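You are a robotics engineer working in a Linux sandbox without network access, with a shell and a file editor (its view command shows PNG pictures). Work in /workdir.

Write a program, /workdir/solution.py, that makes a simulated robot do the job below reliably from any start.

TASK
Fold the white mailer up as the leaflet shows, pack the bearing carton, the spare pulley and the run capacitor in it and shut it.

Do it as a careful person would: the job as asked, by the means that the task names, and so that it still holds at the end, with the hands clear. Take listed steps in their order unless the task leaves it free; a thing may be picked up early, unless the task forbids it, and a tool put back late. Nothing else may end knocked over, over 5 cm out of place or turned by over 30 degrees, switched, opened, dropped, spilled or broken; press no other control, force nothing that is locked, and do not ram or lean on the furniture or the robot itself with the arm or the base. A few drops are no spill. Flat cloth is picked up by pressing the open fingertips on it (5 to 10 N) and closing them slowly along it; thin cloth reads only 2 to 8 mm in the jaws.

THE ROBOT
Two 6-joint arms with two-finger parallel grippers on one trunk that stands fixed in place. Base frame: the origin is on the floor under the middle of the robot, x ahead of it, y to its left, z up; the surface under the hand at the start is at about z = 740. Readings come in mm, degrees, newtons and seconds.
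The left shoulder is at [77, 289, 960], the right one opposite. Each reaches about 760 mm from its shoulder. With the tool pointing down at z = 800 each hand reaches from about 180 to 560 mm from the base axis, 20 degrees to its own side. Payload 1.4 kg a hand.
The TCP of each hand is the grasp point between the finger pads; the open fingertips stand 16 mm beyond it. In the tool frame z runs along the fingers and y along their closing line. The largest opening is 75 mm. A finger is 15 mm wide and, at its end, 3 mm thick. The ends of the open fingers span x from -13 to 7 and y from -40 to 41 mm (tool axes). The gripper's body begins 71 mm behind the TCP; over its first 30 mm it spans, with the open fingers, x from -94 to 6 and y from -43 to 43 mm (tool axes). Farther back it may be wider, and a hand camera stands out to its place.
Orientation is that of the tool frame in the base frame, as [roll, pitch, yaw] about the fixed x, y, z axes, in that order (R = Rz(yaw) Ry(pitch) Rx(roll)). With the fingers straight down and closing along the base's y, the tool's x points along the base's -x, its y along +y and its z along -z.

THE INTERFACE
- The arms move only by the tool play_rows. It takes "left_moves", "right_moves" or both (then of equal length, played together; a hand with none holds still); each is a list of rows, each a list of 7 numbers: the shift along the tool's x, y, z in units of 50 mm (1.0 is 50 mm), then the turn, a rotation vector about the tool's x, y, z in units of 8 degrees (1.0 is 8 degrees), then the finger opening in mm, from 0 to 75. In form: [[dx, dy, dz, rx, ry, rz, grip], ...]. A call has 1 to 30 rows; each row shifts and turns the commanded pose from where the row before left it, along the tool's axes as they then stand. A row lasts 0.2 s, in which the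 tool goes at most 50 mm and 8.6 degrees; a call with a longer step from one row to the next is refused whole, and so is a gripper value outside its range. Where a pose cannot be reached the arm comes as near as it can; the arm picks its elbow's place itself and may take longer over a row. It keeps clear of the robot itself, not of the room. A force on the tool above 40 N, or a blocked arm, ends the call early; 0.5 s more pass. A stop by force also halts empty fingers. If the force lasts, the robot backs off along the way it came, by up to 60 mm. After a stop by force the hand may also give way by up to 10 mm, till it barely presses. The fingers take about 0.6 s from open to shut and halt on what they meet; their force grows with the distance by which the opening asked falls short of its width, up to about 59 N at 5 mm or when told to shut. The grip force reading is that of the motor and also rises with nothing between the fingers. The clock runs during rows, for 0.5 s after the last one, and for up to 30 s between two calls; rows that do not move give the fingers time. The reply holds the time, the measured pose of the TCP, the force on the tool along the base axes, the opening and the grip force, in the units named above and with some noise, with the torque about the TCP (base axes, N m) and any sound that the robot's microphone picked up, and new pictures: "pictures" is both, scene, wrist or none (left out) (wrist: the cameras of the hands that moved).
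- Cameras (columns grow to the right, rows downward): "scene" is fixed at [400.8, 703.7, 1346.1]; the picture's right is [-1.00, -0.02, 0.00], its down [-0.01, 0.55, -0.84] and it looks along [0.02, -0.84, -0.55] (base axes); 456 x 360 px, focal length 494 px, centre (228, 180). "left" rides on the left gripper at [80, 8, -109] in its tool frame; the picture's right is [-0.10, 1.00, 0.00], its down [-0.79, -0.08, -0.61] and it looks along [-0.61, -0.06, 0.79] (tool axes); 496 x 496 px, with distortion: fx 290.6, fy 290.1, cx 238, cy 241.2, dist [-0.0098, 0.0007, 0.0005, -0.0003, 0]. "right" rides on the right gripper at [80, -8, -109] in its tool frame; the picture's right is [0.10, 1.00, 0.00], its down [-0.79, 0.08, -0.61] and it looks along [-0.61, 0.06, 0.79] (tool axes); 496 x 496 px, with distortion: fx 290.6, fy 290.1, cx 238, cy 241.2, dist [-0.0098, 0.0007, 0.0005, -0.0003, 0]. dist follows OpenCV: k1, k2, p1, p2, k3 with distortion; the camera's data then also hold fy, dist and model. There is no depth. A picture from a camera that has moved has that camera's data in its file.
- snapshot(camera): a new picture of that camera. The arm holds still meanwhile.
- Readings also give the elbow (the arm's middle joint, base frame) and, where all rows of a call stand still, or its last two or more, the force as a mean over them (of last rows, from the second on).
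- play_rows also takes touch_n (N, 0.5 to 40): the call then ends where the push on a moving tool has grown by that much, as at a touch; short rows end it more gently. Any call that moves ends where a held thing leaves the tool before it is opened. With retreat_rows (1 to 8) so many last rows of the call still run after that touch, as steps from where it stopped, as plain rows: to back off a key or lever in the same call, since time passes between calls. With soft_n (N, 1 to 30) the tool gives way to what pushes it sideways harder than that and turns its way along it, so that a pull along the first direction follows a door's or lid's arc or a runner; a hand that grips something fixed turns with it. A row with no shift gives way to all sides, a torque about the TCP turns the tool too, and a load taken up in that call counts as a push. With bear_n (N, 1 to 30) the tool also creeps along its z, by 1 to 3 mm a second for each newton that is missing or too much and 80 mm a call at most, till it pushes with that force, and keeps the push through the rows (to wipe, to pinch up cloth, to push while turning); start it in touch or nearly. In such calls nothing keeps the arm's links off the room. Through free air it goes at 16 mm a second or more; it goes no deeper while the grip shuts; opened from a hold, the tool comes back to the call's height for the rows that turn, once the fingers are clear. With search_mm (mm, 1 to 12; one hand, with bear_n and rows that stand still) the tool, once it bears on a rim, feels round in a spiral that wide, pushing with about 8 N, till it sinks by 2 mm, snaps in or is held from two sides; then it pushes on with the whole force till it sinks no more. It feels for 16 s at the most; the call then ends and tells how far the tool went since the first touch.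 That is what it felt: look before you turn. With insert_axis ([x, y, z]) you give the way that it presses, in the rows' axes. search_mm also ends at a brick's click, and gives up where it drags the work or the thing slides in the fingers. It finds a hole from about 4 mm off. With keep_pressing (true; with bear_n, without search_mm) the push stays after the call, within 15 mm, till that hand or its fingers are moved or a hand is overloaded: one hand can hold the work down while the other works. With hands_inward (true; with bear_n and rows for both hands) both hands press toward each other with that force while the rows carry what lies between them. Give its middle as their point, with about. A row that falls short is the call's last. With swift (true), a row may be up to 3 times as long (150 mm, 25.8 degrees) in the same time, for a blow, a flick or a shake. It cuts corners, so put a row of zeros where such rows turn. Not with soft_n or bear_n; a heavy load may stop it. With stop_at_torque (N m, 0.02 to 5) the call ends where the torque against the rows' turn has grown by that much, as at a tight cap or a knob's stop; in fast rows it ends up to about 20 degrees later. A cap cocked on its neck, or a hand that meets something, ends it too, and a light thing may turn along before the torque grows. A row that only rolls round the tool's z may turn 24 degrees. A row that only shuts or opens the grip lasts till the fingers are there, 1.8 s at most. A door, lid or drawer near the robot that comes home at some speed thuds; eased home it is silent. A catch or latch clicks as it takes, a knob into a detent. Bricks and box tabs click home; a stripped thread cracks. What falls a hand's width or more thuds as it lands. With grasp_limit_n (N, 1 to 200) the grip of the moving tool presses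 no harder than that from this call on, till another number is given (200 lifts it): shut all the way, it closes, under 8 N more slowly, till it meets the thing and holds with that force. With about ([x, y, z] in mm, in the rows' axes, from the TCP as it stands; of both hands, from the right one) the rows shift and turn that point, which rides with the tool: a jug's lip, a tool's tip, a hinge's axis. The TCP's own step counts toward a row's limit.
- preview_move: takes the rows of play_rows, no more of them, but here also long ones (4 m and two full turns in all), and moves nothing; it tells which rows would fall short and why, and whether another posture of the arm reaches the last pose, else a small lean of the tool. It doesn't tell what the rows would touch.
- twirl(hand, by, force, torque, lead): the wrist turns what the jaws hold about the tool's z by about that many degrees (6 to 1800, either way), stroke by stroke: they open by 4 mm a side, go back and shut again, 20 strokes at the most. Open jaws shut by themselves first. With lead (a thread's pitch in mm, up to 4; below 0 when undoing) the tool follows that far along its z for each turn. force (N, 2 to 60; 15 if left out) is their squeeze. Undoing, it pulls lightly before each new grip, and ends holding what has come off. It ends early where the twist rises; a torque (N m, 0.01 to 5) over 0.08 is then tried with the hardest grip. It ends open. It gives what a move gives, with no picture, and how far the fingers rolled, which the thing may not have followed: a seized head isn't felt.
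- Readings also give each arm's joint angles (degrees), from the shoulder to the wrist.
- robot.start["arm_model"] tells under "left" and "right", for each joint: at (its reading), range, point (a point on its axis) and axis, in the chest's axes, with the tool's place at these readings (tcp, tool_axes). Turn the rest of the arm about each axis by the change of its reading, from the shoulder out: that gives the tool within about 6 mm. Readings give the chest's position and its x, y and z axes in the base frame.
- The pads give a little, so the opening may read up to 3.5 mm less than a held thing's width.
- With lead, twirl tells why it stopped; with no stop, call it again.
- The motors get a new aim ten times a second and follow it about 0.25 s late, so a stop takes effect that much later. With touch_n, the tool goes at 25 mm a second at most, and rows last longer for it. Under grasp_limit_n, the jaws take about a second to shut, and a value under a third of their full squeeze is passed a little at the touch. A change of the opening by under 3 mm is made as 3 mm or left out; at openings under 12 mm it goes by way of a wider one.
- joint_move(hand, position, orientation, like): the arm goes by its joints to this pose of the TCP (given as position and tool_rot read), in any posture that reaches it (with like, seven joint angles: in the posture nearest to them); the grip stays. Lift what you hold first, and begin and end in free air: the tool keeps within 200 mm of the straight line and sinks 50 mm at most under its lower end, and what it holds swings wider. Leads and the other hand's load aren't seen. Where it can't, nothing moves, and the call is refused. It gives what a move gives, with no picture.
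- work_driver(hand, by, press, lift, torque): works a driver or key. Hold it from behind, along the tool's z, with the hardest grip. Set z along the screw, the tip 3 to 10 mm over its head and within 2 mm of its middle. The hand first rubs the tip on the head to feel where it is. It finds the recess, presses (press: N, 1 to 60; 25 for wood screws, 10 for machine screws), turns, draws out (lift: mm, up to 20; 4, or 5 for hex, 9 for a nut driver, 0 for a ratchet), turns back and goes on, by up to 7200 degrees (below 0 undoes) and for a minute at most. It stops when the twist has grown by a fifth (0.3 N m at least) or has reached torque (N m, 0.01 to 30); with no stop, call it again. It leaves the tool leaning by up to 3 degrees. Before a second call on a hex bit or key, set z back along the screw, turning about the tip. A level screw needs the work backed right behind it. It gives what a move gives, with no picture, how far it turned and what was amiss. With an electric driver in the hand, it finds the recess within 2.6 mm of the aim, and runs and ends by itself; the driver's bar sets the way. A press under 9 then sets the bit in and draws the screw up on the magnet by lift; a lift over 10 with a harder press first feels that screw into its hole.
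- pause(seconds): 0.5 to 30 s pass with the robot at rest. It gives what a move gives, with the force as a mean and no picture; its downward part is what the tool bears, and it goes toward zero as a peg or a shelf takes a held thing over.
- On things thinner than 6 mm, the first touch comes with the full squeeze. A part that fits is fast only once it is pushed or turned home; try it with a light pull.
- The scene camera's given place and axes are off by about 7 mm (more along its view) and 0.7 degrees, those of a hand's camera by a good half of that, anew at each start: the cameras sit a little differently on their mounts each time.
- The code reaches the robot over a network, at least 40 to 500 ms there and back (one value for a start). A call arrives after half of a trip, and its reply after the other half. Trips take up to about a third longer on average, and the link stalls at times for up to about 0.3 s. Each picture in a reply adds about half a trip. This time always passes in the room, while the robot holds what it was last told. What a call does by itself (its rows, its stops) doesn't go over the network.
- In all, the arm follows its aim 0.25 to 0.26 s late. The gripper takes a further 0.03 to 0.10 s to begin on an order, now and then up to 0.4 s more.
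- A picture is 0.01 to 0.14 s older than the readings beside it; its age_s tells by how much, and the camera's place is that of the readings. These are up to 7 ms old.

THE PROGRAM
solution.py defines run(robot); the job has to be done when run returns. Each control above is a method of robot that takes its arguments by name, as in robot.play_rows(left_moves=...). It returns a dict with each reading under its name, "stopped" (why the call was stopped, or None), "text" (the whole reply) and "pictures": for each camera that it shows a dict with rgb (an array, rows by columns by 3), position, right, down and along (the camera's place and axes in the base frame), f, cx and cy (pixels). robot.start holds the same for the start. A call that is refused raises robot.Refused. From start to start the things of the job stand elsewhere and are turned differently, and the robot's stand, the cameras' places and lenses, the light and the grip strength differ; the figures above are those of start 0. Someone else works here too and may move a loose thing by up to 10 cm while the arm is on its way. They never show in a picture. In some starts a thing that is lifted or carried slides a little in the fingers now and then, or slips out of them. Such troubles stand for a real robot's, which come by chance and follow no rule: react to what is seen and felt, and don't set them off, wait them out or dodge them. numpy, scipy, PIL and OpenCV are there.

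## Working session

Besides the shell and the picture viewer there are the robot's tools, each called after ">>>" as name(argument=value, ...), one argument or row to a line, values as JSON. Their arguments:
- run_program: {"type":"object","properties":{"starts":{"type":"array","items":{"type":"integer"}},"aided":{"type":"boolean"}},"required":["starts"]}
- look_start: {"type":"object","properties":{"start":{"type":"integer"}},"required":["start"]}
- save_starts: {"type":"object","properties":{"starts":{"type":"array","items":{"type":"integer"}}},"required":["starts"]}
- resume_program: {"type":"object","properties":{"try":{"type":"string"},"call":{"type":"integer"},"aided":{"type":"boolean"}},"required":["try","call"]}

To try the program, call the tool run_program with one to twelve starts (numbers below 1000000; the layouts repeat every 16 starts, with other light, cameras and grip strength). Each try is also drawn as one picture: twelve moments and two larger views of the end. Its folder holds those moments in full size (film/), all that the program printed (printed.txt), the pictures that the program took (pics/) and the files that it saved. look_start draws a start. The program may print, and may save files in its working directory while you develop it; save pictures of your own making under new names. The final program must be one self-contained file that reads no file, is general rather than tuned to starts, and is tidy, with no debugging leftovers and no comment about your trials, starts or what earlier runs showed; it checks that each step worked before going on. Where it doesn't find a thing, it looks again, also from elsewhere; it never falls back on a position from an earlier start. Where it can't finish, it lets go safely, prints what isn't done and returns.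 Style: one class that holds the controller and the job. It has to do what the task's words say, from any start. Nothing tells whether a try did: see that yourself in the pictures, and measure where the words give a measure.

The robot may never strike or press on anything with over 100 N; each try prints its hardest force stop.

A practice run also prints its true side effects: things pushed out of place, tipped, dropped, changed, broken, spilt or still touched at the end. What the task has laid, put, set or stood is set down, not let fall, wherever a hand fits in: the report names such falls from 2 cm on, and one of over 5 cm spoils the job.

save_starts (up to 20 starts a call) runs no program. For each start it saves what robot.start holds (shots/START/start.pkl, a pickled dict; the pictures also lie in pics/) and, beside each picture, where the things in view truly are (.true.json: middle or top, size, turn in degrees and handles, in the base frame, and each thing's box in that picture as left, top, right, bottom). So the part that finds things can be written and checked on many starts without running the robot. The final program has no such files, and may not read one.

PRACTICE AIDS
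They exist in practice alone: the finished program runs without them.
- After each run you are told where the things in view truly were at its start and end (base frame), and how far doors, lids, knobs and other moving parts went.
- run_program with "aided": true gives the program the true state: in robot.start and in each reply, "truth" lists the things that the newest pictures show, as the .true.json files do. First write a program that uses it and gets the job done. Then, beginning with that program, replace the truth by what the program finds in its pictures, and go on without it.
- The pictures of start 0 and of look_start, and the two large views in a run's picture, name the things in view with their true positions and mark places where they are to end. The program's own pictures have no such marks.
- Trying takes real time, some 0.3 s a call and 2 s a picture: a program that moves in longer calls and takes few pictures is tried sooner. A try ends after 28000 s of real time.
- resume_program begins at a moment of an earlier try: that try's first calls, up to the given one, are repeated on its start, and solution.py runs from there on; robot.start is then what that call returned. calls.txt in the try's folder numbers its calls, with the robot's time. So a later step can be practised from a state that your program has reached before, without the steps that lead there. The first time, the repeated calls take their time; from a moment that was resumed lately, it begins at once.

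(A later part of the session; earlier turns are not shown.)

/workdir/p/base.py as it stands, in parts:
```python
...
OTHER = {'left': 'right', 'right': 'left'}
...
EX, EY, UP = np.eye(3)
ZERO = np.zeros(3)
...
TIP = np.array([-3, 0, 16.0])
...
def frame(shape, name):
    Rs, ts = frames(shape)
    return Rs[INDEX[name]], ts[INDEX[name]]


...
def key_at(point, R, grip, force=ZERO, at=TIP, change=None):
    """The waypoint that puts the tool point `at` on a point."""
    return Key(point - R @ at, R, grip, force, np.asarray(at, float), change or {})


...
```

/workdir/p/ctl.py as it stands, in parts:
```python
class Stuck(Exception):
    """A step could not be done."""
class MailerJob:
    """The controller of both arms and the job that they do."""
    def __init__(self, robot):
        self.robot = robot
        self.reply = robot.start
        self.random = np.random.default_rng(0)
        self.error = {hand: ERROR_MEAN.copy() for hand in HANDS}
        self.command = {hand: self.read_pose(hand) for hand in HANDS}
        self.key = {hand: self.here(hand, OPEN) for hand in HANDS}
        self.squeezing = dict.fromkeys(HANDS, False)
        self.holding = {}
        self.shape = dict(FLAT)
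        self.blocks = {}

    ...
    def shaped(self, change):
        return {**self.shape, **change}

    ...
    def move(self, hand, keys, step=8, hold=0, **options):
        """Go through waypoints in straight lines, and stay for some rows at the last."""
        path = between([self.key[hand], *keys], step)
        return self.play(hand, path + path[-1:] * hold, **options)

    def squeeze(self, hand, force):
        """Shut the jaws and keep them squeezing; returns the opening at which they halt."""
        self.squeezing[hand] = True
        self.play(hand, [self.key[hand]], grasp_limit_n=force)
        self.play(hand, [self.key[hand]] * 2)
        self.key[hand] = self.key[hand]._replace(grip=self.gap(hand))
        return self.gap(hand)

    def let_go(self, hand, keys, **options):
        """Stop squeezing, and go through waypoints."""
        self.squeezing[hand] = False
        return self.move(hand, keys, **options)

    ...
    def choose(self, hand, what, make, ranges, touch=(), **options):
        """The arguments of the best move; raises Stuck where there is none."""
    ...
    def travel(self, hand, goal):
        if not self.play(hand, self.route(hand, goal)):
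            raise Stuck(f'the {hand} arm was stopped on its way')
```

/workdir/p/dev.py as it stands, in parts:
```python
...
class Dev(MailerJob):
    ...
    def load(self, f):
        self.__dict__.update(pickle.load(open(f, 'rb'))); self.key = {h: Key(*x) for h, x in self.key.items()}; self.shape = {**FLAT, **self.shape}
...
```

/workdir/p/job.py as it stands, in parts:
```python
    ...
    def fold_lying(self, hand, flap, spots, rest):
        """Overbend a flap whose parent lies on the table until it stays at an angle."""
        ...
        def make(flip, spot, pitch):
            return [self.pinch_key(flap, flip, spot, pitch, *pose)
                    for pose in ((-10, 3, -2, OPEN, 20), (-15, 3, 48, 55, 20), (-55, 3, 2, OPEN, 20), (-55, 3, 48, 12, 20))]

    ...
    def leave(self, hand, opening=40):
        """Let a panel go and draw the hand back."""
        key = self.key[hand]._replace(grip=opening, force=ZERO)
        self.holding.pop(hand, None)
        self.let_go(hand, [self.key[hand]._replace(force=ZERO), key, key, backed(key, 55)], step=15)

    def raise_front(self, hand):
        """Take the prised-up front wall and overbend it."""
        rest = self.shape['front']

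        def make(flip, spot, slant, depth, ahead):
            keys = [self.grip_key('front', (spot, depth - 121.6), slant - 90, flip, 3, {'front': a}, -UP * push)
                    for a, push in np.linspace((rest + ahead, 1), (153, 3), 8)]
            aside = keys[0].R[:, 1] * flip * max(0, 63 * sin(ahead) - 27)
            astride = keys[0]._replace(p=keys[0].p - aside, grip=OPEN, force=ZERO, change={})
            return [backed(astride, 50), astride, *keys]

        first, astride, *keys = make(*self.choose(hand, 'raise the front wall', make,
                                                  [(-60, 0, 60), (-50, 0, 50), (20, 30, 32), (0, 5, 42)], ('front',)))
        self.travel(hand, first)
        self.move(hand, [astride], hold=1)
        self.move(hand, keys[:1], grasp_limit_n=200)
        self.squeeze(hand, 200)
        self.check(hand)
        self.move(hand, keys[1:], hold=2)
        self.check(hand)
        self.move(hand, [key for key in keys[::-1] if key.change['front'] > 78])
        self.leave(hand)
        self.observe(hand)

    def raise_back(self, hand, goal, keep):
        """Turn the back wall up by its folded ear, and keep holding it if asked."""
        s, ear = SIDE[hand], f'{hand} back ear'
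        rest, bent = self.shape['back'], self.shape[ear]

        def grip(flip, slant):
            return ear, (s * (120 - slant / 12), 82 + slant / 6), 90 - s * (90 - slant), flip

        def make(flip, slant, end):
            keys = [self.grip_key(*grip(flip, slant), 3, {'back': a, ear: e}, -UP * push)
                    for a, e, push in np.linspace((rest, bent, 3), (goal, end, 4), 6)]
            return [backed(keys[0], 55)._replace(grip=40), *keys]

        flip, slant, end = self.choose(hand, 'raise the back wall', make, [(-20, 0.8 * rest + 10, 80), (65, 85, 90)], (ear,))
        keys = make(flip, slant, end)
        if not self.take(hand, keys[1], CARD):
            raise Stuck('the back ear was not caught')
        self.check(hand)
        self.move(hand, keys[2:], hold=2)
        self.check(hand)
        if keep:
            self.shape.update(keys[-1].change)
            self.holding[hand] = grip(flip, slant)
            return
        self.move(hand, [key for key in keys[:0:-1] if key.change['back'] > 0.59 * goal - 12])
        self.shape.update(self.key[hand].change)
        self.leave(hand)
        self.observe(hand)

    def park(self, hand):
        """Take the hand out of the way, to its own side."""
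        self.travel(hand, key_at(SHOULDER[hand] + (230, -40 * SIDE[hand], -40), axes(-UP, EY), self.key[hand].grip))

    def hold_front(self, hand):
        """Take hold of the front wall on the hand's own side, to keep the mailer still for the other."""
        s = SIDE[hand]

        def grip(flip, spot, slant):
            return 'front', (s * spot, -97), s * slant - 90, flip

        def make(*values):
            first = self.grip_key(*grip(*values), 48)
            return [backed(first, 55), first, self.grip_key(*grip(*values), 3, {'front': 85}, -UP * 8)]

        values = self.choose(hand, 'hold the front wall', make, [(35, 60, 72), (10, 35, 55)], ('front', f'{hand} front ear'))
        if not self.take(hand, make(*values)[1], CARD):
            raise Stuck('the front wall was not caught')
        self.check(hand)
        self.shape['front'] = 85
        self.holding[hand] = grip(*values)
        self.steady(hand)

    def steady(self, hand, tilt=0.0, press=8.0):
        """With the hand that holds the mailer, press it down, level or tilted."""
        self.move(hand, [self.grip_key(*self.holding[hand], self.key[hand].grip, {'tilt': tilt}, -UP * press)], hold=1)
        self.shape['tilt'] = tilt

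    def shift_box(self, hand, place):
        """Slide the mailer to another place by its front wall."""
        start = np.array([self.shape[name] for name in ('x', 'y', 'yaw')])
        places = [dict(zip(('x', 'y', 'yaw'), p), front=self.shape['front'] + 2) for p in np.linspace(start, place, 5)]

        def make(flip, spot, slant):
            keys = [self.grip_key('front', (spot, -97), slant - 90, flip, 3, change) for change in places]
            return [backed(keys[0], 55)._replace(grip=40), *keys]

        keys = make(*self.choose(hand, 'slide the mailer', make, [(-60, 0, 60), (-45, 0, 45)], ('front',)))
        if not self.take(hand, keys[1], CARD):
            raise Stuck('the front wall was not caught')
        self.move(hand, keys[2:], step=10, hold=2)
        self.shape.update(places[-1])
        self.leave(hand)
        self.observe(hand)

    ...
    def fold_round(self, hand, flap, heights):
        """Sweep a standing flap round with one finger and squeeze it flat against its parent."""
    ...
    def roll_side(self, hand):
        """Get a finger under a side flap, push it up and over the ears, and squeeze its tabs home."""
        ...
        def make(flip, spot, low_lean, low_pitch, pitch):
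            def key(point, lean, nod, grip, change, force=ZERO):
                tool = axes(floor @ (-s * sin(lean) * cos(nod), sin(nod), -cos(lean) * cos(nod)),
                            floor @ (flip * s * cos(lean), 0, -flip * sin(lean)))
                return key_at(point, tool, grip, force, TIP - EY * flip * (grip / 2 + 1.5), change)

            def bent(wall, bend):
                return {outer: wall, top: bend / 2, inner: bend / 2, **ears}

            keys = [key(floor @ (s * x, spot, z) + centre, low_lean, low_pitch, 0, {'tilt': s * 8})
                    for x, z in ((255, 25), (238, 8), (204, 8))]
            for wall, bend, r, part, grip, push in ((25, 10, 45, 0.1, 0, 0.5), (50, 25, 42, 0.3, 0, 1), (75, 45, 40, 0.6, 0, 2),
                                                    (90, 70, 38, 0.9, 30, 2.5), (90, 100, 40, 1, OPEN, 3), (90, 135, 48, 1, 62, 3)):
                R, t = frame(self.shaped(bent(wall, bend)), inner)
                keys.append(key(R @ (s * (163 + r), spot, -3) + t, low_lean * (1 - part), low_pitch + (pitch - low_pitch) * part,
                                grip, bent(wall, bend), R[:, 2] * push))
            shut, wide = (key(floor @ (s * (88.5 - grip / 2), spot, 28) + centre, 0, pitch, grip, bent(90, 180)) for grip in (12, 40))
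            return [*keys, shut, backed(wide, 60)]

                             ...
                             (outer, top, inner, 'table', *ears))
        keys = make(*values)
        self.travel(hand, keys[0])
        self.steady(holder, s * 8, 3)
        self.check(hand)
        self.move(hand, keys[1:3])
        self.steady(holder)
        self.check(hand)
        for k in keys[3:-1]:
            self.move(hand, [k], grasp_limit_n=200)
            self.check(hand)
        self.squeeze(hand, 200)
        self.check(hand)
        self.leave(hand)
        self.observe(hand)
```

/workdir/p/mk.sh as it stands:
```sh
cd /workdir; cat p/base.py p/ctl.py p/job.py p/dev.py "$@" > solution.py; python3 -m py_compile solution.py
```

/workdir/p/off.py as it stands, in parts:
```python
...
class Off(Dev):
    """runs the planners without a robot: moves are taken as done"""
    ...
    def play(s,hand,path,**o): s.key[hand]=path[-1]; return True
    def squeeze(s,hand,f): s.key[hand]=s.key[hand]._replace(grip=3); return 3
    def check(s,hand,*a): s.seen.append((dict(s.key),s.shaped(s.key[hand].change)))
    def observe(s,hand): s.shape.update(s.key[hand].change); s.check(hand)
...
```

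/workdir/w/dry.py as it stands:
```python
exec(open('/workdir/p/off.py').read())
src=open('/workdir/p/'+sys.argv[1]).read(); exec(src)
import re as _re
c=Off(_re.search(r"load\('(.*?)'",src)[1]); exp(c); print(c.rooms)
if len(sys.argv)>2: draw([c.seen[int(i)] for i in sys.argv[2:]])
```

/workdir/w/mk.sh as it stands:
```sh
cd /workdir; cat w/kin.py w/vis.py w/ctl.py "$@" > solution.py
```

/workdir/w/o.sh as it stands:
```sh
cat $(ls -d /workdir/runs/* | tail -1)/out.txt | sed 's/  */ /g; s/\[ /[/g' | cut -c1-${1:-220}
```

```bash
cd /workdir
python3 - <<'E'
s=open('p/job.py').read()
s=s.replace('''    def raise_front(self, hand):
        """Take the prised-up front wall and overbend it."""''','''    def raise_front(self, hand, goal):
        """Take the prised-up front wall and overbend it."""''')
s=s.replace("np.linspace((rest + ahead, 1), (153, 3), 8)","np.linspace((rest + ahead, 1), (goal, 3), 8)")
s=s.replace("""            for k in keys[3:-1]""","""            for k in keys[3:-1]""")
open('p/job.py','w').write(s)
E
cat > p/x2.py <<'E'
def exp(c):
    c.load('/workdir/runs/026_start0/st187.pkl')
    c.raise_front('right',158)
    for h in ('right','left'):
        c.park(h)
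        c.hold_front(OTHER[h])
        c.fold_round(h,h+' front ear',(-100,-92,-85))
        c.leave(OTHER[h])
        c.observe(h)
    c.park('left')
    c.observe('right')
    c.raise_back('right',70,False)
    c.raise_back('right',90,True)
    c.steady('right')
    c.observe('left')
    c.roll_side('left')
E
sh p/mk.sh p/x2.py;python3 w/dry.py x2.py
```

```text
  plan r [3379.   -14.5] [-1.  -7.6 41.5 26.7 23.7]
raise the front wall
[ 13.  13.  45.  16.  38. -49.] room 40 clear 35 card 35 right front ear ball -32 table 65 {'leaf': 250, 'bear': 272, 'spar': 201, 'run ': 329}
[ 19.  22.  44.   3.  36. -42.] room 41 clear 14 card 14 right front ear ball 11 table 28 {'leaf': 258, 'bear': 234, 'spar': 170, 'run ': 295}
[ 19.  23.  45.   4.  35. -42.] room 40 clear 2 card 2 right front ear ball 11 table 31 {'leaf': 258, 'bear': 243, 'spar': 197, 'run ': 313}
[ 16.  28.  36.  15.  41. -44.] room 47 clear 2 card 2 right front ear ball 11 table 30 {'leaf': 247, 'bear': 240, 'spar': 186, 'run ': 304}
[ 13.  35.  26.  27.  46. -46.] room 42 clear 2 card 2 right front ear ball 11 table 28 {'leaf': 231, 'bear': 236, 'spar': 172, 'run ': 294}
[ 11.  43.  16.  39.  50. -49.] room 38 clear 2 card 2 right front ear ball 11 table 25 {'leaf': 204, 'bear': 232, 'spar': 159, 'run ': 284}
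[  9.  52.   4.  53.  54. -53.] room 34 clear 2 card 2 right front ear ball 11 table 22 {'leaf': 177, 'bear': 229, 'spar': 147, 'run ': 274}
[  8.  62.  -8.  67.  57. -58.] room 21 clear 2 card 2 right front ear ball 11 table 18 {'leaf': 150, 'bear': 226, 'spar': 136, 'run ': 264}
[  7.  73. -23.  84.  60. -63.] room 4 clear 2 card 2 right front ear ball 11 table 13 {'leaf': 116, 'bear': 224, 'spar': 126, 'run ': 256}
[  6.  86. -42. 103.  62. -70.] room -15 clear -5 card -5 right back ear ball 14 table 4 {'leaf': 85, 'bear': 223, 'spar': 119, 'run ': 252}
  plan l [ 0.  11.2] [-1. 60. 35.]
  plan r [ 9.9 14.7] [ -1.  -91.1  35.5 -24.1]
  plan r [ 0.  25.6] [-1. 60. 35.]
  plan l [ 0.6 15.4] [  1.  -92.   21.    2.1]
  plan r [10.4  7. ] [ 1.  11.6 73.1]
  plan r [19.7  7.9] [ 1.  45.4 90. ]
  plan l [ 6.6 14.1] [ 1.  -8.6 45.2 35.9 28.5]
[('raise the front wall', -15), ('hold the front wall', 11), ('fold the right front ear', 15), ('hold the front wall', 26), ('fold the left front ear', 15), ('raise the back wall', 7), ('raise the back wall', 8), ('roll the left wall', 14)]
```

```bash
cd /workdir; cat > p/x2.py <<'E'
def exp(c):
    c.load('/workdir/runs/023_start0/st67.pkl')
    c.raise_front('right',156)
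    if c.shape['front']<84: c.raise_front('right',160)
    c.shift_box('right',(400,-140,-105))
    c.fold_lying('right','left back ear',(78,85,92),85)
    c.fold_lying('right','right back ear',(78,85,92),85)
    for h in ('right','left'):
        c.park(h)
        c.hold_front(OTHER[h])
        c.fold_round(h,h+' front ear',(-100,-92,-85))
        c.leave(OTHER[h])
        c.observe(h)
    c.park('left')
    c.observe('right')
    c.raise_back('right',70,False)
    c.raise_back('right',90,True)
    c.steady('right')
    c.observe('left')
    c.roll_side('left')
E
sh p/mk.sh p/x2.py; cat >> p/off.py <<'E'
def _lying(s,hand,flap,spots,rest):
    try:
        s.shape[flap]=0; old=s.observe; s.observe=lambda h: s.shape.update({flap:rest}); MailerJob.fold_lying(s,hand,flap,spots,rest)
    finally: del s.observe
Off.fold_lying=_lying
E
python3 w/dry.py x2.py
```

```text
  plan r [42.   7.6] [ -1.  -57.2  26.6  22.8  38.1]
  plan r [ 0.  27.9] [-1.  0.  0.]
  plan r [2.4 6.9] [  1.   84.8 -14.2]
  plan r [10.3  6.1] [ -1.   88.1 -21.4]
  plan l [ 0.  34.9] [ 1. 60. 35.]
  plan r [ 6.4 15.2] [  1.  -90.5  17.8 -21.6]
  plan r [ 0.  13.6] [ 1. 60. 35.]
  plan l [ 0.6 15.4] [  1.  -91.8  21.    2.3]
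  plan r [26.5  5.3] [ 1.  10.8 90. ]
  plan r [13.5 12.1] [ 1.  44.2 71. ]
  plan l [ 1.2 15.4] [ 1.  -5.1 50.6 27.8 29.9]
[('raise the front wall', 8), ('slide the mailer', 28), ('fold the left back ear', 7), ('fold the right back ear', 6), ('hold the front wall', 35), ('fold the right front ear', 15), ('hold the front wall', 14), ('fold the left front ear', 15), ('raise the back wall', 5), ('raise the back wall', 12), ('roll the left wall', 15)]
```

>>> resume_program(
  try="023_start0",
  call=67,
  aided=true,
)

```text
start 0: the program ran to its end; ended at 555 s after 270 calls; force stops 2, the hardest at 40 N; side effects: sk box right back ear is still touched; sk box left inner is still touched; picture: runs/031_start0/film.png
truly, at the start (base frame, mm): white mailer middle [374.0, -138.0, 741.0], turned -129.0 degrees; bearing carton middle [509.0, 118.0, 749.0], turned 107.0 degrees; white mailer inside top [377.0, -140.0, 743.0], turned -129.0 degrees; spare pulley middle [564.0, -58.0, 749.0], turned -30.0 degrees; run capacitor middle [620.0, 89.0, 750.0], turned -49.0 degrees; white mailer right outer wall middle [296.0, -235.0, 741.0], turned to -0.0 degrees (shut 90.0, open 0.0); white mailer back wall middle [445.0, -195.0, 741.0], turned to -0.0 degrees (shut 90.0, open 0.0); white mailer left front ear middle [378.0, 9.0, 741.0], turned to -0.0 degrees (shut 90.0, open 0.0); white mailer right back ear middle [371.0, -284.0, 741.0], turned to 0.0 degrees (shut 90.0, open 0.0); white mailer right wall top middle [274.0, -262.0, 741.0], turned to 0.0 degrees (shut 90.0, open 0.0); white mailer front wall middle [304.0, -81.0, 741.0], turned to 0.0 degrees (shut 90.0, open 0.0); white mailer right front ear middle [232.0, -172.0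, 741.0], turned to -0.0 degrees (shut 90.0, open 0.0); white mailer right inner wall middle [252.0, -289.0, 741.0], turned to 0.0 degrees (shut 90.0, open 0.0); white mailer left outer wall middle [453.0, -40.0, 741.0], turned to -0.0 degrees (shut 90.0, open 0.0); white mailer lid middle [514.0, -250.0, 741.0], turned to -0.0 degrees (shut 90.0, open 0.0); white mailer right lid wing middle [448.0, -333.0, 741.0], turned to 0.0 degrees (shut 90.0, open 0.0)
truly, at the end (base frame, mm): white mailer middle [403.0, -152.0, 743.0], turned -106.0 degrees; bearing carton middle [509.0, 118.0, 749.0], turned 107.0 degrees; spare pulley middle [569.0, -44.0, 749.0], turned -37.0 degrees; run capacitor middle [620.0, 89.0, 750.0], turned -49.0 degrees; white mailer right back ear middle [412.0, -249.0, 774.0], turned to 86.8 degrees (shut 90.0, open 0.0); white mailer left inner wall middle [428.0, -63.0, 806.0], turned to 63.0 degrees (shut 90.0, open 0.0); white mailer left front ear middle [393.0, -55.0, 775.0], turned to 87.8 degrees (shut 90.0, open 0.0); white mailer right outer wall middle [370.0, -272.0, 742.0], turned to 0.4 degrees (shut 90.0, open 0.0); white mailer right front ear middle [344.0, -232.0, 774.0], turned to 83.8 degrees (shut 90.0, open 0.0); white mailer left wall top middle [436.0, -32.0, 800.0], turned to 52.6 degrees (shut 90.0, open 0.0); white mailer left outer wall middle [432.0, -46.0, 770.0], turned to 58.3 degrees (shut 90.0, open 0.0); white mailer right wall top middle [360.0, -306.0, 742.0], turned to -0.0 degrees (shut 90.0, open 0.0); white mailer right lid wing middle [437.0, -272.0, 863.0], turned to 0.8 degrees (shut 90.0, open 0.0); white mailer back wall middle [462.0, -168.0, 775.0], turned to 86.6 degrees (shut 90.0, open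 0.0); white mailer right inner wall middle [351.0, -339.0, 742.0], turned to -0.0 degrees (shut 90.0, open 0.0); white mailer front wall middle [343.0, -136.0, 773.0], turned to 84.7 degrees (shut 90.0, open 0.0)
truly, parts that move: white mailer right outer wall turns from 90 (shut) to 0 (open) degrees: -0 at the start, -0 to 7.3 on the way, 0.4 at the end; white mailer back wall turns from 90 (shut) to 0 (open) degrees: -0 at the start, -0.1 to 89.2 on the way, 86.6 at the end; white mailer left front ear turns from 90 (shut) to 0 (open) degrees: -0 at the start, -24.5 to 169.9 on the way, 87.8 at the end; white mailer right back ear turns from 90 (shut) to 0 (open) degrees: 0 at the start, 0 to 158.5 on the way, 86.8 at the end; white mailer right wall top turns from 90 (shut) to 0 (open) degrees: 0 at the start, 0 to 0 on the way, -0 at the end; white mailer front wall turns from 90 (shut) to 0 (open) degrees: 0 at the start, 0 to 148.2 on the way, 84.7 at the end; white mailer right front ear turns from 90 (shut) to 0 (open) degrees: -0 at the start, -24.5 to 155.3 on the way, 83.8 at the end; white mailer right inner wall turns from 90 (shut) to 0 (open) degrees: 0 at the start, 0 to 0 on the way, -0 at the end
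```

```bash
cd /workdir; sh w/o.sh 200 | grep -v '^ plan' | sed 's/tuck=1//; s/rw=1//; s/\.0//g'
```

```text
# 74 r tips [-61 -70 46] [-61 -68 48] err [-4 7 10] g2/59 [390, -144, 741] -130 0 front=58
# 77 r tips [-67 -16 39] [-67 -15 36] err [-9 7 20] g4/59 [379, -127, 745] -127 3 front=145 back=3 lfe=-15
# 82 r tips [-35 -80 90] [-35 -40 90] err [-2 0 0] g40/0 [380, -126, 741] -128 0 front=78 lfe=-6
# 89 r tips [-8 -62 39] [-8 -60 39] err [2 2 -1] g2/59 [383, -128, 741] -128 0 front=84 lfe=-6 rfe=-6
# 92 r tips [-12 -19 37] [-12 -18 35] err [-2 5 21] g3/59 [385, -127, 751] -128 10 front=148 back=10 lfe=-24 lo=1 rfe=-24 ro=1
# 97 r tips [16 -86 86] [16 -46 90] err [-2 2 1] g40/0 [384, -126, 742] -128 0 front=84 lfe=-11 rfe=-11
# 106 r tips [3 -83 89] [3 -44 92] err [3 2 -3] g40/0 [389, -142, 742] -107 0 front=84 lfe=-11 rfe=-11
# 115 r tips [-153 91 75] [-79 90 68] err [1 0 -4] g75/0 [387, -146, 741] -108 0 lbe=6
# 124 r tips [-148 90 72] [-74 89 65] err [2 0 -7] g74/0 [384, -148, 742] -109 0 lbe=16
TXT 129 ['stopped in row 12 (right hand): the force on the tool passed its limit at 40 N (the readings are from after the stop); the commanded pose is now the measured one']
# 134 r tips [-149 88 76] [-75 88 69] err [1 -1 -3] g74/0 [382, -151, 741] -109 0 lbe=23
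# 143 r tips [-146 89 75] [-71 89 69] err [1 0 -4] g75/0 [379, -155, 742] -110 0 lbe=35
# 150 r tips [-139 87 81] [-64 87 79] err [2 -1 -3] g75/0 [380, -153, 742] -110 0 lbe=73
# 157 r tips [-110 88 79] [-35 88 77] err [2 0 -5] g75/0 [381, -151, 741] -110 0 lbe=80
# 166 r tips [74 90 69] [148 90 76] err [0 -1 -3] g75/0 [381, -151, 741] -110 0 lbe=80 rbe=9
# 175 r tips [74 90 68] [149 90 75] err [1 -1 -4] g75/0 [382, -148, 742] -110 0 lbe=80 rbe=22
# 184 r tips [72 90 70] [147 90 77] err [0 -1 -3] g75/0 [383, -146, 742] -110 0 lbe=80 rbe=35
# 191 r tips [67 91 77] [141 91 80] err [1 -1 -5] g75/0 [383, -146, 742] -110 0 lbe=80 rbe=76
TXT 194 ['stopped in row 2 (right hand): the force on the tool passed its limit at 40 N (the readings are from after the stop); the commanded pose is now the measured one']
# 200 r tips [35 90 79] [110 89 82] err [1 -2 -3] g75/0 [383, -146, 742] -110 0 lbe=80 rbe=76
# 207 r tips [36 91 81] [110 91 84] err [1 -1 -1] g75/0 [383, -146, 742] -110 0 lbe=80 rbe=82
# 214 l tips [-61 -62 41] [-61 -60 41] err [-1 2 2] g2/59 [387, -147, 742] -110 0 front=84 lfe=-3 lbe=80 rfe=-11 rbe=82
# 219 r tips [140 -136 63] [128 -67 37] err [-2 -7 3] g75/0 [389, -146, 742] -109 0 front=84 lfe=-2 lbe=80 rfe=12
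# 222 r tips [125 -111 69] [114 -42 41] err [4 -14 5] g75/0 [391, -146, 742] -108 0 front=85 lfe=-2 lbe=80 rfe=63
# 225 r tips [82 -97 63] [70 -26 39] err [-1 0 1] g75/0 [390, -146, 742] -109 0 front=84 lfe=-2 lbe=80 rfe=129 rbe=82
# 228 r tips [65 -73 43] [60 -39 32] err [1 4 1] g36/0 [389, -146, 742] -110 0 front=84 lfe=-2 lbe=80 rfe=155 rbe=82
# 232 r tips [96 -78 113] [84 -8 89] err [-2 -1 -1] g75/0 [389, -146, 742] -110 0 front=84 lfe=-2 lbe=80 rfe=84 rbe=82
# 236 r tips [96 -84 113] [86 -14 89] err [-2 -1 -1] g75/0 [385, -147, 741] -110 0 front=84 lfe=-8 lbe=80 rfe=84 rbe=82
# 244 r tips [49 -51 57] [49 -54 56] err [-10 10 17] g3/59 [397, -146, 743] -111 1 front=88 lfe=-8 lbe=80 rfe=107 rbe=82
# 249 l tips [-130 -132 31] [-130 -58 36] err [0 0 2] g75/0 [397, -146, 743] -111 1 front=88 lfe=-4 lbe=80 rfe=107 rbe=82 ro=1
# 252 l tips [-115 -107 34] [-116 -32 37] err [-6 -5 1] g75/0 [398, -147, 743] -112 1 front=88 lfe=53 lbe=80 rfe=107 rbe=82 ro=1
# 255 l tips [-76 -103 33] [-75 -28 37] err [-4 -2 0] g75/0 [398, -147, 743] -112 1 front=88 lfe=148 lbe=80 rfe=107 rbe=82 ro=1
# 258 l tips [-64 -68 36] [-64 -40 39] err [-3 6 3] g28/1 [397, -146, 743] -111 1 front=88 lfe=170 lbe=80 rfe=107 rbe=82 ro=1
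# 262 l tips [-82 -106 87] [-82 -32 92] err [-2 0 -4] g75/0 [397, -145, 743] -111 1 front=87 lfe=95 lbe=80 rfe=107 rbe=82 ro=1
# 266 l tips [-75 -117 87] [-75 -42 92] err [-2 0 -4] g75/0 [398, -150, 742] -108 0 front=85 lfe=95 lbe=80 rfe=84 rbe=82
# 270 r tips [89 -64 86] [87 -104 82] err [-2 0 0] g40/0 [398, -150, 742] -108 0 front=85 lfe=95 lbe=80 rfe=84 rbe=82
# 277 r tips [94 87 34] [96 87 34] err [1 3 3] g2/59 [398, -151, 742] -108 0 lbe=80 rfe=84 rbe=82
# 280 r tips [92 39 35] [94 40 35] err [2 -1 1] g2/59 [402, -150, 742] -108 0 front=85 back=70 lbe=80 rfe=84 rbe=86
# 285 r tips [79 31 88] [118 34 86] err [1 3 1] g40/0 [401, -150, 741] -107 0 front=85 back=29 lbe=80 rfe=84 rbe=82
# 291 r tips [94 74 42] [96 74 42] err [1 2 3] g2/59 [401, -151, 742] -107 1 back=29 lbe=80 rfe=84 rbe=82
# 294 r tips [94 31 31] [96 31 31] err [2 -1 0] g2/60 [402, -151, 741] -106 0 front=85 back=89 lbe=80 rfe=84 rbe=86
# 298 l tips [-467 -275 178] [-395 -253 178] err [1 0 -2] g75/0 [402, -151, 742] -106 0 front=85 back=89 lbe=80 rfe=84 rbe=86
# 302 l tips [-259 -10 27] [-259 -10 27] err [-3 0 2] g1/0 [404, -152, 753] -107 7 front=85 back=88 rfe=84 rbe=85 ro=7
# 306 l tips [-211 -9 9] [-211 -9 9] err [-6 1 1] g0/0 [405, -152, 742] -107 1 front=85 back=88 lo=10 lt=6 li=5 rfe=84 rbe=86 ro=1
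# 309 l tips [-202 -11 50] [-202 -11 50] err [-6 -1 -4] g0/0 [405, -152, 743] -107 1 front=85 back=88 lfe=95 lo=20 lt=10 li=10 rfe=84 rbe=86 ro=1
# 312 l tips [-159 -10 90] [-159 -10 90] err [-6 0 -5] g0/0 [404, -152, 743] -107 1 back=88 lfe=95 lo=37 lt=29 li=11 rfe=84 rbe=86 ro=1
# 315 l tips [-89 -9 108] [-89 -9 108] err [4 1 3] g1/0 [404, -152, 742] -107 1 lfe=95 lbe=89 lo=84 lt=21 li=6 rfe=84 rbe=86 ro=1
# 318 l tips [-92 -9 84] [-63 -9 86] err [-6 1 0] g30/0 [403, -152, 742] -106 0 lfe=95 lbe=90 lo=90 lt=54 li=12 rfe=84 rbe=86
# 321 l tips [-127 -9 65] [-52 -8 65] err [-3 2 0] g75/0 [403, -153, 741] -106 0 back=88 lfe=94 lbe=89 lo=89 lt=90 li=11 rfe=84 rbe=86
# 324 l tips [-122 -7 38] [-61 -7 37] err [-8 3 2] g62/1 [403, -153, 741] -106 0 front=85 back=88 lfe=90 lbe=89 lo=89 lt=96 li=45 rfe=84 rbe=86
TXT 325 ['stopped in row 7 (left hand): the held thing left the tool; the commanded pose is now the measured one']
# 329 l tips [-93 -6 37] [-81 -6 37] err [3 4 7] g12/1 [407, -154, 743] -107 1 front=85 back=87 lfe=90 lbe=90 lo=90 lt=70 li=105 rfe=84 rbe=86
# 333 l tips [-93 -6 37] [-84 -6 37] err [1 4 7] g8/59 [407, -154, 743] -107 1 front=85 back=86 lfe=90 lbe=90 lo=90 lt=68 li=112 rfe=84 rbe=86
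# 337 l tips [-113 -34 76] [-73 -34 75] err [-3 0 -3] g40/0 [403, -152, 743] -106 1 front=85 back=87 lfe=88 lbe=85 lo=58 lt=53 li=63 rfe=84 rbe=87
n 337
```

```bash
cd /workdir
cat > p/x3.py <<'E'
def exp(c):
    c.load('/workdir/runs/031_start0/st324.pkl'); h='left'; s=-1
    floor, centre = frame(c.shape, 'floor'); R=c.key[h].R; flip=1
    def key(grip,z=30,f=0): return key_at(floor @ (s * (88.5 - grip / 2), -5, z) + centre, R, grip, -UP*f, TIP - EY * flip * (grip / 2 + 1.5))
    c.move(h,[key(30),key(20)],grasp_limit_n=7); c.check(h,[h])
    c.move(h,[key(10)],hold=3); c.check(h,[h])
    c.squeeze(h,7); c.check(h,[h])
    c.move(h,[key(10,30,8)],hold=3); c.check(h,[h])
    c.move(h,[key(10,30,18)],hold=3); c.check(h,[h])
    c.move(h,[key(10,30,0)],hold=1); c.check(h,[h])
    c.leave(h); c.observe(h)
E
sh p/mk.sh p/x3.py; sed -i 's/| cut/| grep -v "^ plan" | sed "s,tuck=1,,; s,\\.0,,g" | cut/' w/o.sh; cat w/o.sh
```

```text
cat $(ls -d /workdir/runs/* | tail -1)/out.txt | sed 's/  */ /g; s/\[ /[/g' | grep -v "^ plan" | sed "s,tuck=1,,; s,\.0,,g" | cut -c1-${1:-220}
```

>>> resume_program(
  try="031_start0",
  call=324,
  aided=true,
)

```text
start 0: the program ran to its end; ended at 561 s after 17 calls; force stops 2, the hardest at 40 N; side effects: sk box right back ear is still touched; sk box left inner is still touched; picture: runs/032_start0/film.png
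truly, at the start (base frame, mm): white mailer middle [374.0, -138.0, 741.0], turned -129.0 degrees; bearing carton middle [509.0, 118.0, 749.0], turned 107.0 degrees; white mailer inside top [377.0, -140.0, 743.0], turned -129.0 degrees; spare pulley middle [564.0, -58.0, 749.0], turned -30.0 degrees; run capacitor middle [620.0, 89.0, 750.0], turned -49.0 degrees; white mailer right outer wall middle [296.0, -235.0, 741.0], turned to -0.0 degrees (shut 90.0, open 0.0); white mailer back wall middle [445.0, -195.0, 741.0], turned to -0.0 degrees (shut 90.0, open 0.0); white mailer left front ear middle [378.0, 9.0, 741.0], turned to -0.0 degrees (shut 90.0, open 0.0); white mailer right back ear middle [371.0, -284.0, 741.0], turned to 0.0 degrees (shut 90.0, open 0.0); white mailer right wall top middle [274.0, -262.0, 741.0], turned to 0.0 degrees (shut 90.0, open 0.0); white mailer front wall middle [304.0, -81.0, 741.0], turned to 0.0 degrees (shut 90.0, open 0.0); white mailer right front ear middle [232.0, -172.0, 741.0], turned to -0.0 degrees (shut 90.0, open 0.0); white mailer right inner wall middle [252.0, -289.0, 741.0], turned to 0.0 degrees (shut 90.0, open 0.0); white mailer left outer wall middle [453.0, -40.0, 741.0], turned to -0.0 degrees (shut 90.0, open 0.0); white mailer lid middle [514.0, -250.0, 741.0], turned to -0.0 degrees (shut 90.0, open 0.0); white mailer right lid wing middle [448.0, -333.0, 741.0], turned to 0.0 degrees (shut 90.0, open 0.0)
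truly, at the end (base frame, mm): white mailer middle [404.0, -152.0, 742.0], turned -106.0 degrees; bearing carton middle [509.0, 118.0, 749.0], turned 107.0 degrees; white mailer inside top [408.0, -153.0, 743.0], turned -106.0 degrees; spare pulley middle [569.0, -44.0, 749.0], turned -37.0 degrees; run capacitor middle [620.0, 89.0, 750.0], turned -49.0 degrees; white mailer right back ear middle [410.0, -250.0, 772.0], turned to 85.9 degrees (shut 90.0, open 0.0); white mailer left inner wall middle [429.0, -68.0, 808.0], turned to 44.3 degrees (shut 90.0, open 0.0); white mailer right outer wall middle [368.0, -272.0, 742.0], turned to 0.7 degrees (shut 90.0, open 0.0); white mailer left wall top middle [438.0, -37.0, 801.0], turned to 64.1 degrees (shut 90.0, open 0.0); white mailer right front ear middle [343.0, -231.0, 774.0], turned to 84.0 degrees (shut 90.0, open 0.0); white mailer left front ear middle [395.0, -55.0, 774.0], turned to 87.6 degrees (shut 90.0, open 0.0); white mailer left outer wall middle [434.0, -49.0, 770.0], turned to 62.1 degrees (shut 90.0, open 0.0); white mailer right wall top middle [358.0, -306.0, 742.0], turned to -0.0 degrees (shut 90.0, open 0.0); white mailer right lid wing middle [434.0, -271.0, 863.0], turned to 0.8 degrees (shut 90.0, open 0.0); white mailer back wall middle [461.0, -169.0, 773.0], turned to 88.5 degrees (shut 90.0, open 0.0); white mailer left lid wing middle [494.0, -69.0, 863.0], turned to 0.5 degrees (shut 90.0, open 0.0)
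truly, parts that move: white mailer right outer wall turns from 90 (shut) to 0 (open) degrees: -0 at the start, -0 to 0.8 on the way, 0.7 at the end; white mailer back wall turns from 90 (shut) to 0 (open) degrees: -0 at the start, -0.1 to 89.2 on the way, 88.5 at the end; white mailer left front ear turns from 90 (shut) to 0 (open) degrees: -0 at the start, -24.5 to 169.9 on the way, 87.6 at the end; white mailer right back ear turns from 90 (shut) to 0 (open) degrees: 0 at the start, 0 to 86.3 on the way, 85.9 at the end; white mailer right wall top turns from 90 (shut) to 0 (open) degrees: 0 at the start, 0 to 0 on the way, -0 at the end; white mailer front wall turns from 90 (shut) to 0 (open) degrees: 0 at the start, 0 to 148.2 on the way, 85 at the end; white mailer right front ear turns from 90 (shut) to 0 (open) degrees: -0 at the start, -0 to 84 on the way, 84 at the end; white mailer right inner wall turns from 90 (shut) to 0 (open) degrees: 0 at the start, 0 to 0 on the way, 0 at the end
```

```bash
cd /workdir; sh w/o.sh 200
```

```text
# 326 l tips [-97 -2 38] [-77 -2 38] err [3 3 6] g20/2 [405, -152, 741] -107 0 front=86 back=88 lfe=90 lbe=90 lo=89 lt=98 li=63 rfe=84 rbe=85
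# 328 l tips [-97 -2 38] [-77 -2 38] err [3 3 6] g19/6 [405, -152, 741] -107 0 front=85 back=88 lfe=90 lbe=90 lo=89 lt=94 li=69 rfe=84 rbe=85
# 331 l tips [-97 -2 38] [-77 -2 38] err [3 3 6] g19/6 [405, -152, 741] -107 0 front=85 back=88 lfe=89 lbe=90 lo=89 lt=94 li=69 rfe=84 rbe=85
# 333 l tips [-97 -3 36] [-78 -3 36] err [2 2 5] g19/7 [405, -152, 741] -107 0 front=85 back=88 lfe=89 lbe=90 lo=89 lt=94 li=69 rfe=84 rbe=85
# 335 l tips [-98 -6 28] [-77 -6 29] err [3 -1 -3] g21/10 [405, -152, 741] -107 0 front=85 back=88 lfe=89 lbe=90 lo=89 lt=94 li=69 rfe=84 rbe=85
# 337 l tips [-96 -1 33] [-76 -1 33] err [4 4 1] g20/8 [405, -152, 742] -107 0 front=85 back=88 lfe=89 lbe=90 lo=89 lt=91 li=72 rfe=84 rbe=85
# 341 l tips [-111 -26 78] [-72 -26 78] err [-1 4 -2] g40/0 [404, -152, 742] -106 0 back=88 lfe=88 lbe=87 lo=62 lt=64 li=44 rfe=84 rbe=86
n 341
```

```bash
cd /workdir; cat > p/x3.py <<'E'
def exp(c):
    c.load('/workdir/runs/031_start0/st324.pkl'); h='left'; s=-1
    floor, centre = frame(c.shape, 'floor'); R=c.key[h].R; flip=1
    def key(grip,z=18,f=0): return key_at(floor @ (s * (88.5 - grip / 2), -5, z) + centre, R, grip, -UP*f, TIP - EY * flip * (grip / 2 + 1.5))
    c.move(h,[key(40),key(25)],grasp_limit_n=7); c.check(h,[h])
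    c.move(h,[key(12,18,2)],hold=1)
    for f in (8,12,16,22,30,59):
        c.squeeze(h,f); c.check(h,[h])
    c.squeeze(h,10); c.check(h,[h])
    for g in (13,16,19,25):
        c.let_go(h,[key(g,18,2)],hold=3); c.check(h,[h])
E
sh p/mk.sh p/x3.py
```

```text
(no output)
```

>>> resume_program(
  try="031_start0",
  call=324,
  aided=true,
)

```text
start 0: the program ran to its end; ended at 570 s after 32 calls; force stops 0; side effects: sk box right back ear is still touched; picture: runs/033_start0/film.png
truly, at the start (base frame, mm): white mailer middle [374.0, -138.0, 741.0], turned -129.0 degrees; bearing carton middle [509.0, 118.0, 749.0], turned 107.0 degrees; white mailer inside top [377.0, -140.0, 743.0], turned -129.0 degrees; spare pulley middle [564.0, -58.0, 749.0], turned -30.0 degrees; run capacitor middle [620.0, 89.0, 750.0], turned -49.0 degrees; white mailer right outer wall middle [296.0, -235.0, 741.0], turned to -0.0 degrees (shut 90.0, open 0.0); white mailer back wall middle [445.0, -195.0, 741.0], turned to -0.0 degrees (shut 90.0, open 0.0); white mailer left front ear middle [378.0, 9.0, 741.0], turned to -0.0 degrees (shut 90.0, open 0.0); white mailer right back ear middle [371.0, -284.0, 741.0], turned to 0.0 degrees (shut 90.0, open 0.0); white mailer right wall top middle [274.0, -262.0, 741.0], turned to 0.0 degrees (shut 90.0, open 0.0); white mailer front wall middle [304.0, -81.0, 741.0], turned to 0.0 degrees (shut 90.0, open 0.0); white mailer right front ear middle [232.0, -172.0, 741.0], turned to -0.0 degrees (shut 90.0, open 0.0); white mailer right inner wall middle [252.0, -289.0, 741.0], turned to 0.0 degrees (shut 90.0, open 0.0); white mailer left outer wall middle [453.0, -40.0, 741.0], turned to -0.0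 degrees (shut 90.0, open 0.0); white mailer lid middle [514.0, -250.0, 741.0], turned to -0.0 degrees (shut 90.0, open 0.0); white mailer right lid wing middle [448.0, -333.0, 741.0], turned to 0.0 degrees (shut 90.0, open 0.0)
truly, at the end (base frame, mm): white mailer middle [405.0, -153.0, 742.0], turned -107.0 degrees; bearing carton middle [509.0, 118.0, 749.0], turned 107.0 degrees; spare pulley middle [569.0, -44.0, 749.0], turned -37.0 degrees; run capacitor middle [620.0, 89.0, 750.0], turned -49.0 degrees; white mailer left front ear middle [399.0, -56.0, 773.0], turned to 89.5 degrees (shut 90.0, open 0.0); white mailer right back ear middle [410.0, -250.0, 772.0], turned to 85.3 degrees (shut 90.0, open 0.0); white mailer left outer wall middle [433.0, -63.0, 773.0], turned to 89.6 degrees (shut 90.0, open 0.0); white mailer left inner wall middle [431.0, -70.0, 775.0], turned to 98.5 degrees (shut 90.0, open 0.0); white mailer left wall top middle [432.0, -66.0, 805.0], turned to 80.8 degrees (shut 90.0, open 0.0); white mailer right front ear middle [345.0, -231.0, 773.0], turned to 83.9 degrees (shut 90.0, open 0.0); white mailer right outer wall middle [368.0, -272.0, 742.0], turned to 0.6 degrees (shut 90.0, open 0.0); white mailer right wall top middle [358.0, -305.0, 742.0], turned to -0.0 degrees (shut 90.0, open 0.0); white mailer right lid wing middle [434.0, -272.0, 863.0], turned to 0.8 degrees (shut 90.0, open 0.0); white mailer front wall middle [348.0, -135.0, 773.0], turned to 87.8 degrees (shut 90.0, open 0.0); white mailer back wall middle [462.0, -170.0, 773.0], turned to 88.3 degrees (shut 90.0, open 0.0); white mailer right inner wall middle [348.0, -338.0, 742.0], turned to -0.0 degrees (shut 90.0, open 0.0)
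truly, parts that move: white mailer right outer wall turns from 90 (shut) to 0 (open) degrees: -0 at the start, -0 to 0.8 on the way, 0.6 at the end; white mailer back wall turns from 90 (shut) to 0 (open) degrees: -0 at the start, -0 to 88.5 on the way, 88.3 at the end; white mailer left front ear turns from 90 (shut) to 0 (open) degrees: -0 at the start, -0 to 89.7 on the way, 89.5 at the end; white mailer right back ear turns from 90 (shut) to 0 (open) degrees: 0 at the start, 0 to 86.3 on the way, 85.3 at the end; white mailer right wall top turns from 90 (shut) to 0 (open) degrees: 0 at the start, 0 to 0 on the way, -0 at the end; white mailer front wall turns from 90 (shut) to 0 (open) degrees: 0 at the start, 0 to 87.8 on the way, 87.8 at the end; white mailer right front ear turns from 90 (shut) to 0 (open) degrees: -0 at the start, -0 to 84 on the way, 83.9 at the end; white mailer right inner wall turns from 90 (shut) to 0 (open) degrees: 0 at the start, 0 to 0 on the way, -0 at the end
```

```bash
cd /workdir; sh w/o.sh 200
```

```text
# 326 l tips [-97 0 28] [-72 0 28] err [6 5 8] g25/2 [405, -152, 741] -107 0 front=86 back=88 lfe=90 lo=89 lt=98 li=61 rfe=84 rbe=85
# 330 l tips [-97 0 27] [-75 0 28] err [4 4 8] g22/7 [405, -152, 741] -107 0 front=85 back=88 lfe=90 lo=89 lt=94 li=69 rfe=84 rbe=85
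# 333 l tips [-97 0 27] [-75 0 28] err [4 4 8] g22/11 [405, -152, 741] -107 0 front=85 back=88 lfe=90 lo=89 lt=93 li=70 rfe=84 rbe=85
# 336 l tips [-96 -1 27] [-75 0 28] err [4 4 8] g21/15 [405, -152, 741] -107 0 front=85 back=88 lfe=90 lo=89 lt=92 li=71 rfe=84 rbe=85
# 339 l tips [-96 -1 27] [-76 -1 28] err [4 4 8] g20/20 [405, -152, 741] -107 0 front=85 back=88 lfe=90 lo=90 lt=85 li=80 rfe=84 rbe=85
# 342 l tips [-95 -1 28] [-77 -1 28] err [4 4 8] g18/26 [405, -152, 741] -107 0 front=85 back=88 lfe=90 lo=90 lt=81 li=86 rfe=84 rbe=85
# 345 l tips [-94 -1 27] [-86 -1 27] err [0 4 7] g8/59 [405, -153, 742] -107 0 front=85 back=88 lfe=90 lo=90 lt=77 li=103 rfe=84 rbe=85
# 348 l tips [-94 -1 27] [-85 -1 27] err [0 4 7] g9/13 [405, -153, 741] -107 0 front=85 back=88 lfe=90 lo=90 lt=78 li=103 rfe=84 rbe=85
# 350 l tips [-97 -4 23] [-84 -4 23] err [-1 1 3] g13/0 [405, -153, 741] -107 0 front=85 back=88 lfe=90 lo=90 lt=80 li=100 rfe=84 rbe=85
TXT 351 ['heard: click, click']
# 352 l tips [-100 -7 14] [-84 -7 14] err [-2 -2 -6] g16/0 [405, -153, 742] -107 0 front=88 back=88 lfe=90 lo=90 lt=81 li=98 rfe=84 rbe=85
# 354 l tips [-103 -9 13] [-83 -9 13] err [-3 -4 -6] g19/0 [405, -153, 742] -107 0 front=88 back=88 lfe=90 lo=90 lt=81 li=98 rfe=84 rbe=85
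# 356 l tips [-106 -9 13] [-81 -9 13] err [-3 -4 -6] g25/0 [405, -153, 742] -107 0 front=88 back=88 lfe=90 lo=90 lt=81 li=98 rfe=84 rbe=85
n 356
```

```bash
cd /workdir
python3 - <<'E'
s=open('p/job.py').read()
a=s.index('    def steady'); b=s.index('    def shift_box')
s=s[:a]+'''    def carried(self, key, change, force=ZERO):
        """A waypoint moved along with the floor panel."""
        (R0, t0), (R1, t1) = frame(self.shape, 'floor'), frame(self.shaped(change), 'floor')
        return key._replace(p=R1 @ R0.T @ (key.p - t0) + t1, R=R1 @ R0.T @ key.R, force=force, change=change)

    def steady(self, hand, tilt=0.0, press=8.0):
        """With the hand that holds the mailer, press it down, level or tilted."""
        self.move(hand, [self.carried(self.key[hand], {'tilt': tilt}, -UP * press)], hold=1)
        self.shape['tilt'] = tilt

'''+s[b:]
s=s.replace('''        self.shape['front'] = 85
        self.holding[hand] = grip(*values)
        self.steady(hand)
''','''        self.move(hand, make(*values)[2:], hold=1)
        self.shape['front'] = 86
''').replace("{'front': 85}","{'front': 86}")
s=s.replace("            self.holding[hand] = grip(flip, slant)\n","").replace("        self.holding.pop(hand, None)\n","")
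s=s.replace("[(35, 60, 72), (10, 35, 55)], ('front', f'{hand} front ear'))","[(20, 55, 65), (-10, 25, 50)], ('front',))")
a=s.index("            shut, wide = (key(floor @ (s * (88.5")
s=s[:a]+'''            return keys + [key(floor @ (s * (88.5 - grip / 2), spot, 18) + centre, 0, pitch, grip, bent(90, 180), -UP * push)
                           for grip, push in ((40, 0), (25, 0), (13, 2), (16, 2))]

        values = self.choose(hand, f'roll the {hand} wall', make, [(-20, 0, 20), (40, 52, 65), (-10, 20, 50), (0, 28, 50)],
                             (outer, top, inner, 'table', *ears))
        *keys, wide, near, shut, eased = make(*values)
        self.travel(hand, keys[0])
        self.steady(holder, s * 8, 3)
        self.move(hand, keys[1:3])
        self.steady(holder)
        self.check(hand)
        self.move(hand, keys[3:], grasp_limit_n=200)
        self.check(hand)
        for _ in range(4):
            self.let_go(hand, [wide, near], grasp_limit_n=7)
            self.move(hand, [shut])
            self.squeeze(hand, 200)
            self.check(hand)
            self.squeeze(hand, 10)
            for key in (shut, eased, near):
                self.let_go(hand, [key], hold=3)
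            self.check(hand)
            if self.squeeze(hand, 6) < 14:
                self.shape.update(shut.change)
                self.move(hand, [shut])
                self.squeeze(hand, 200)
                return
        raise Stuck(f'the tabs of the {hand} wall do not catch')
'''
open('p/job.py','w').write(s)
s=open('p/ctl.py').read()
s=s.replace("        self.holding = {}\n","")
open('p/ctl.py','w').write(s)
s=open('p/off.py').read()
s=s.replace("s.key[hand]._replace(grip=3); return 3","s.key[hand]._replace(grip=3); return 3")
open('p/off.py','w').write(s)
E
cat > p/x2.py <<'E'
def exp(c):
    c.load('/workdir/runs/031_start0/st298.pkl')
    c.roll_side('left')
    c.steady('left')
    c.leave('right')
    c.observe('right')
    c.roll_side('right')
    c.leave('right')
    c.leave('left')
    c.park('left')
    c.observe('right')
E
sh p/mk.sh p/x2.py;python3 w/dry.py x2.py
```

```text
  plan l [ 7.5 13.8] [  1.  -10.5  46.9  39.   28.4]
  plan r [ 0.  16.6] [-1.  0. 52. 20. 28.]
[('roll the left wall', 14), ('roll the right wall', 17)]
```

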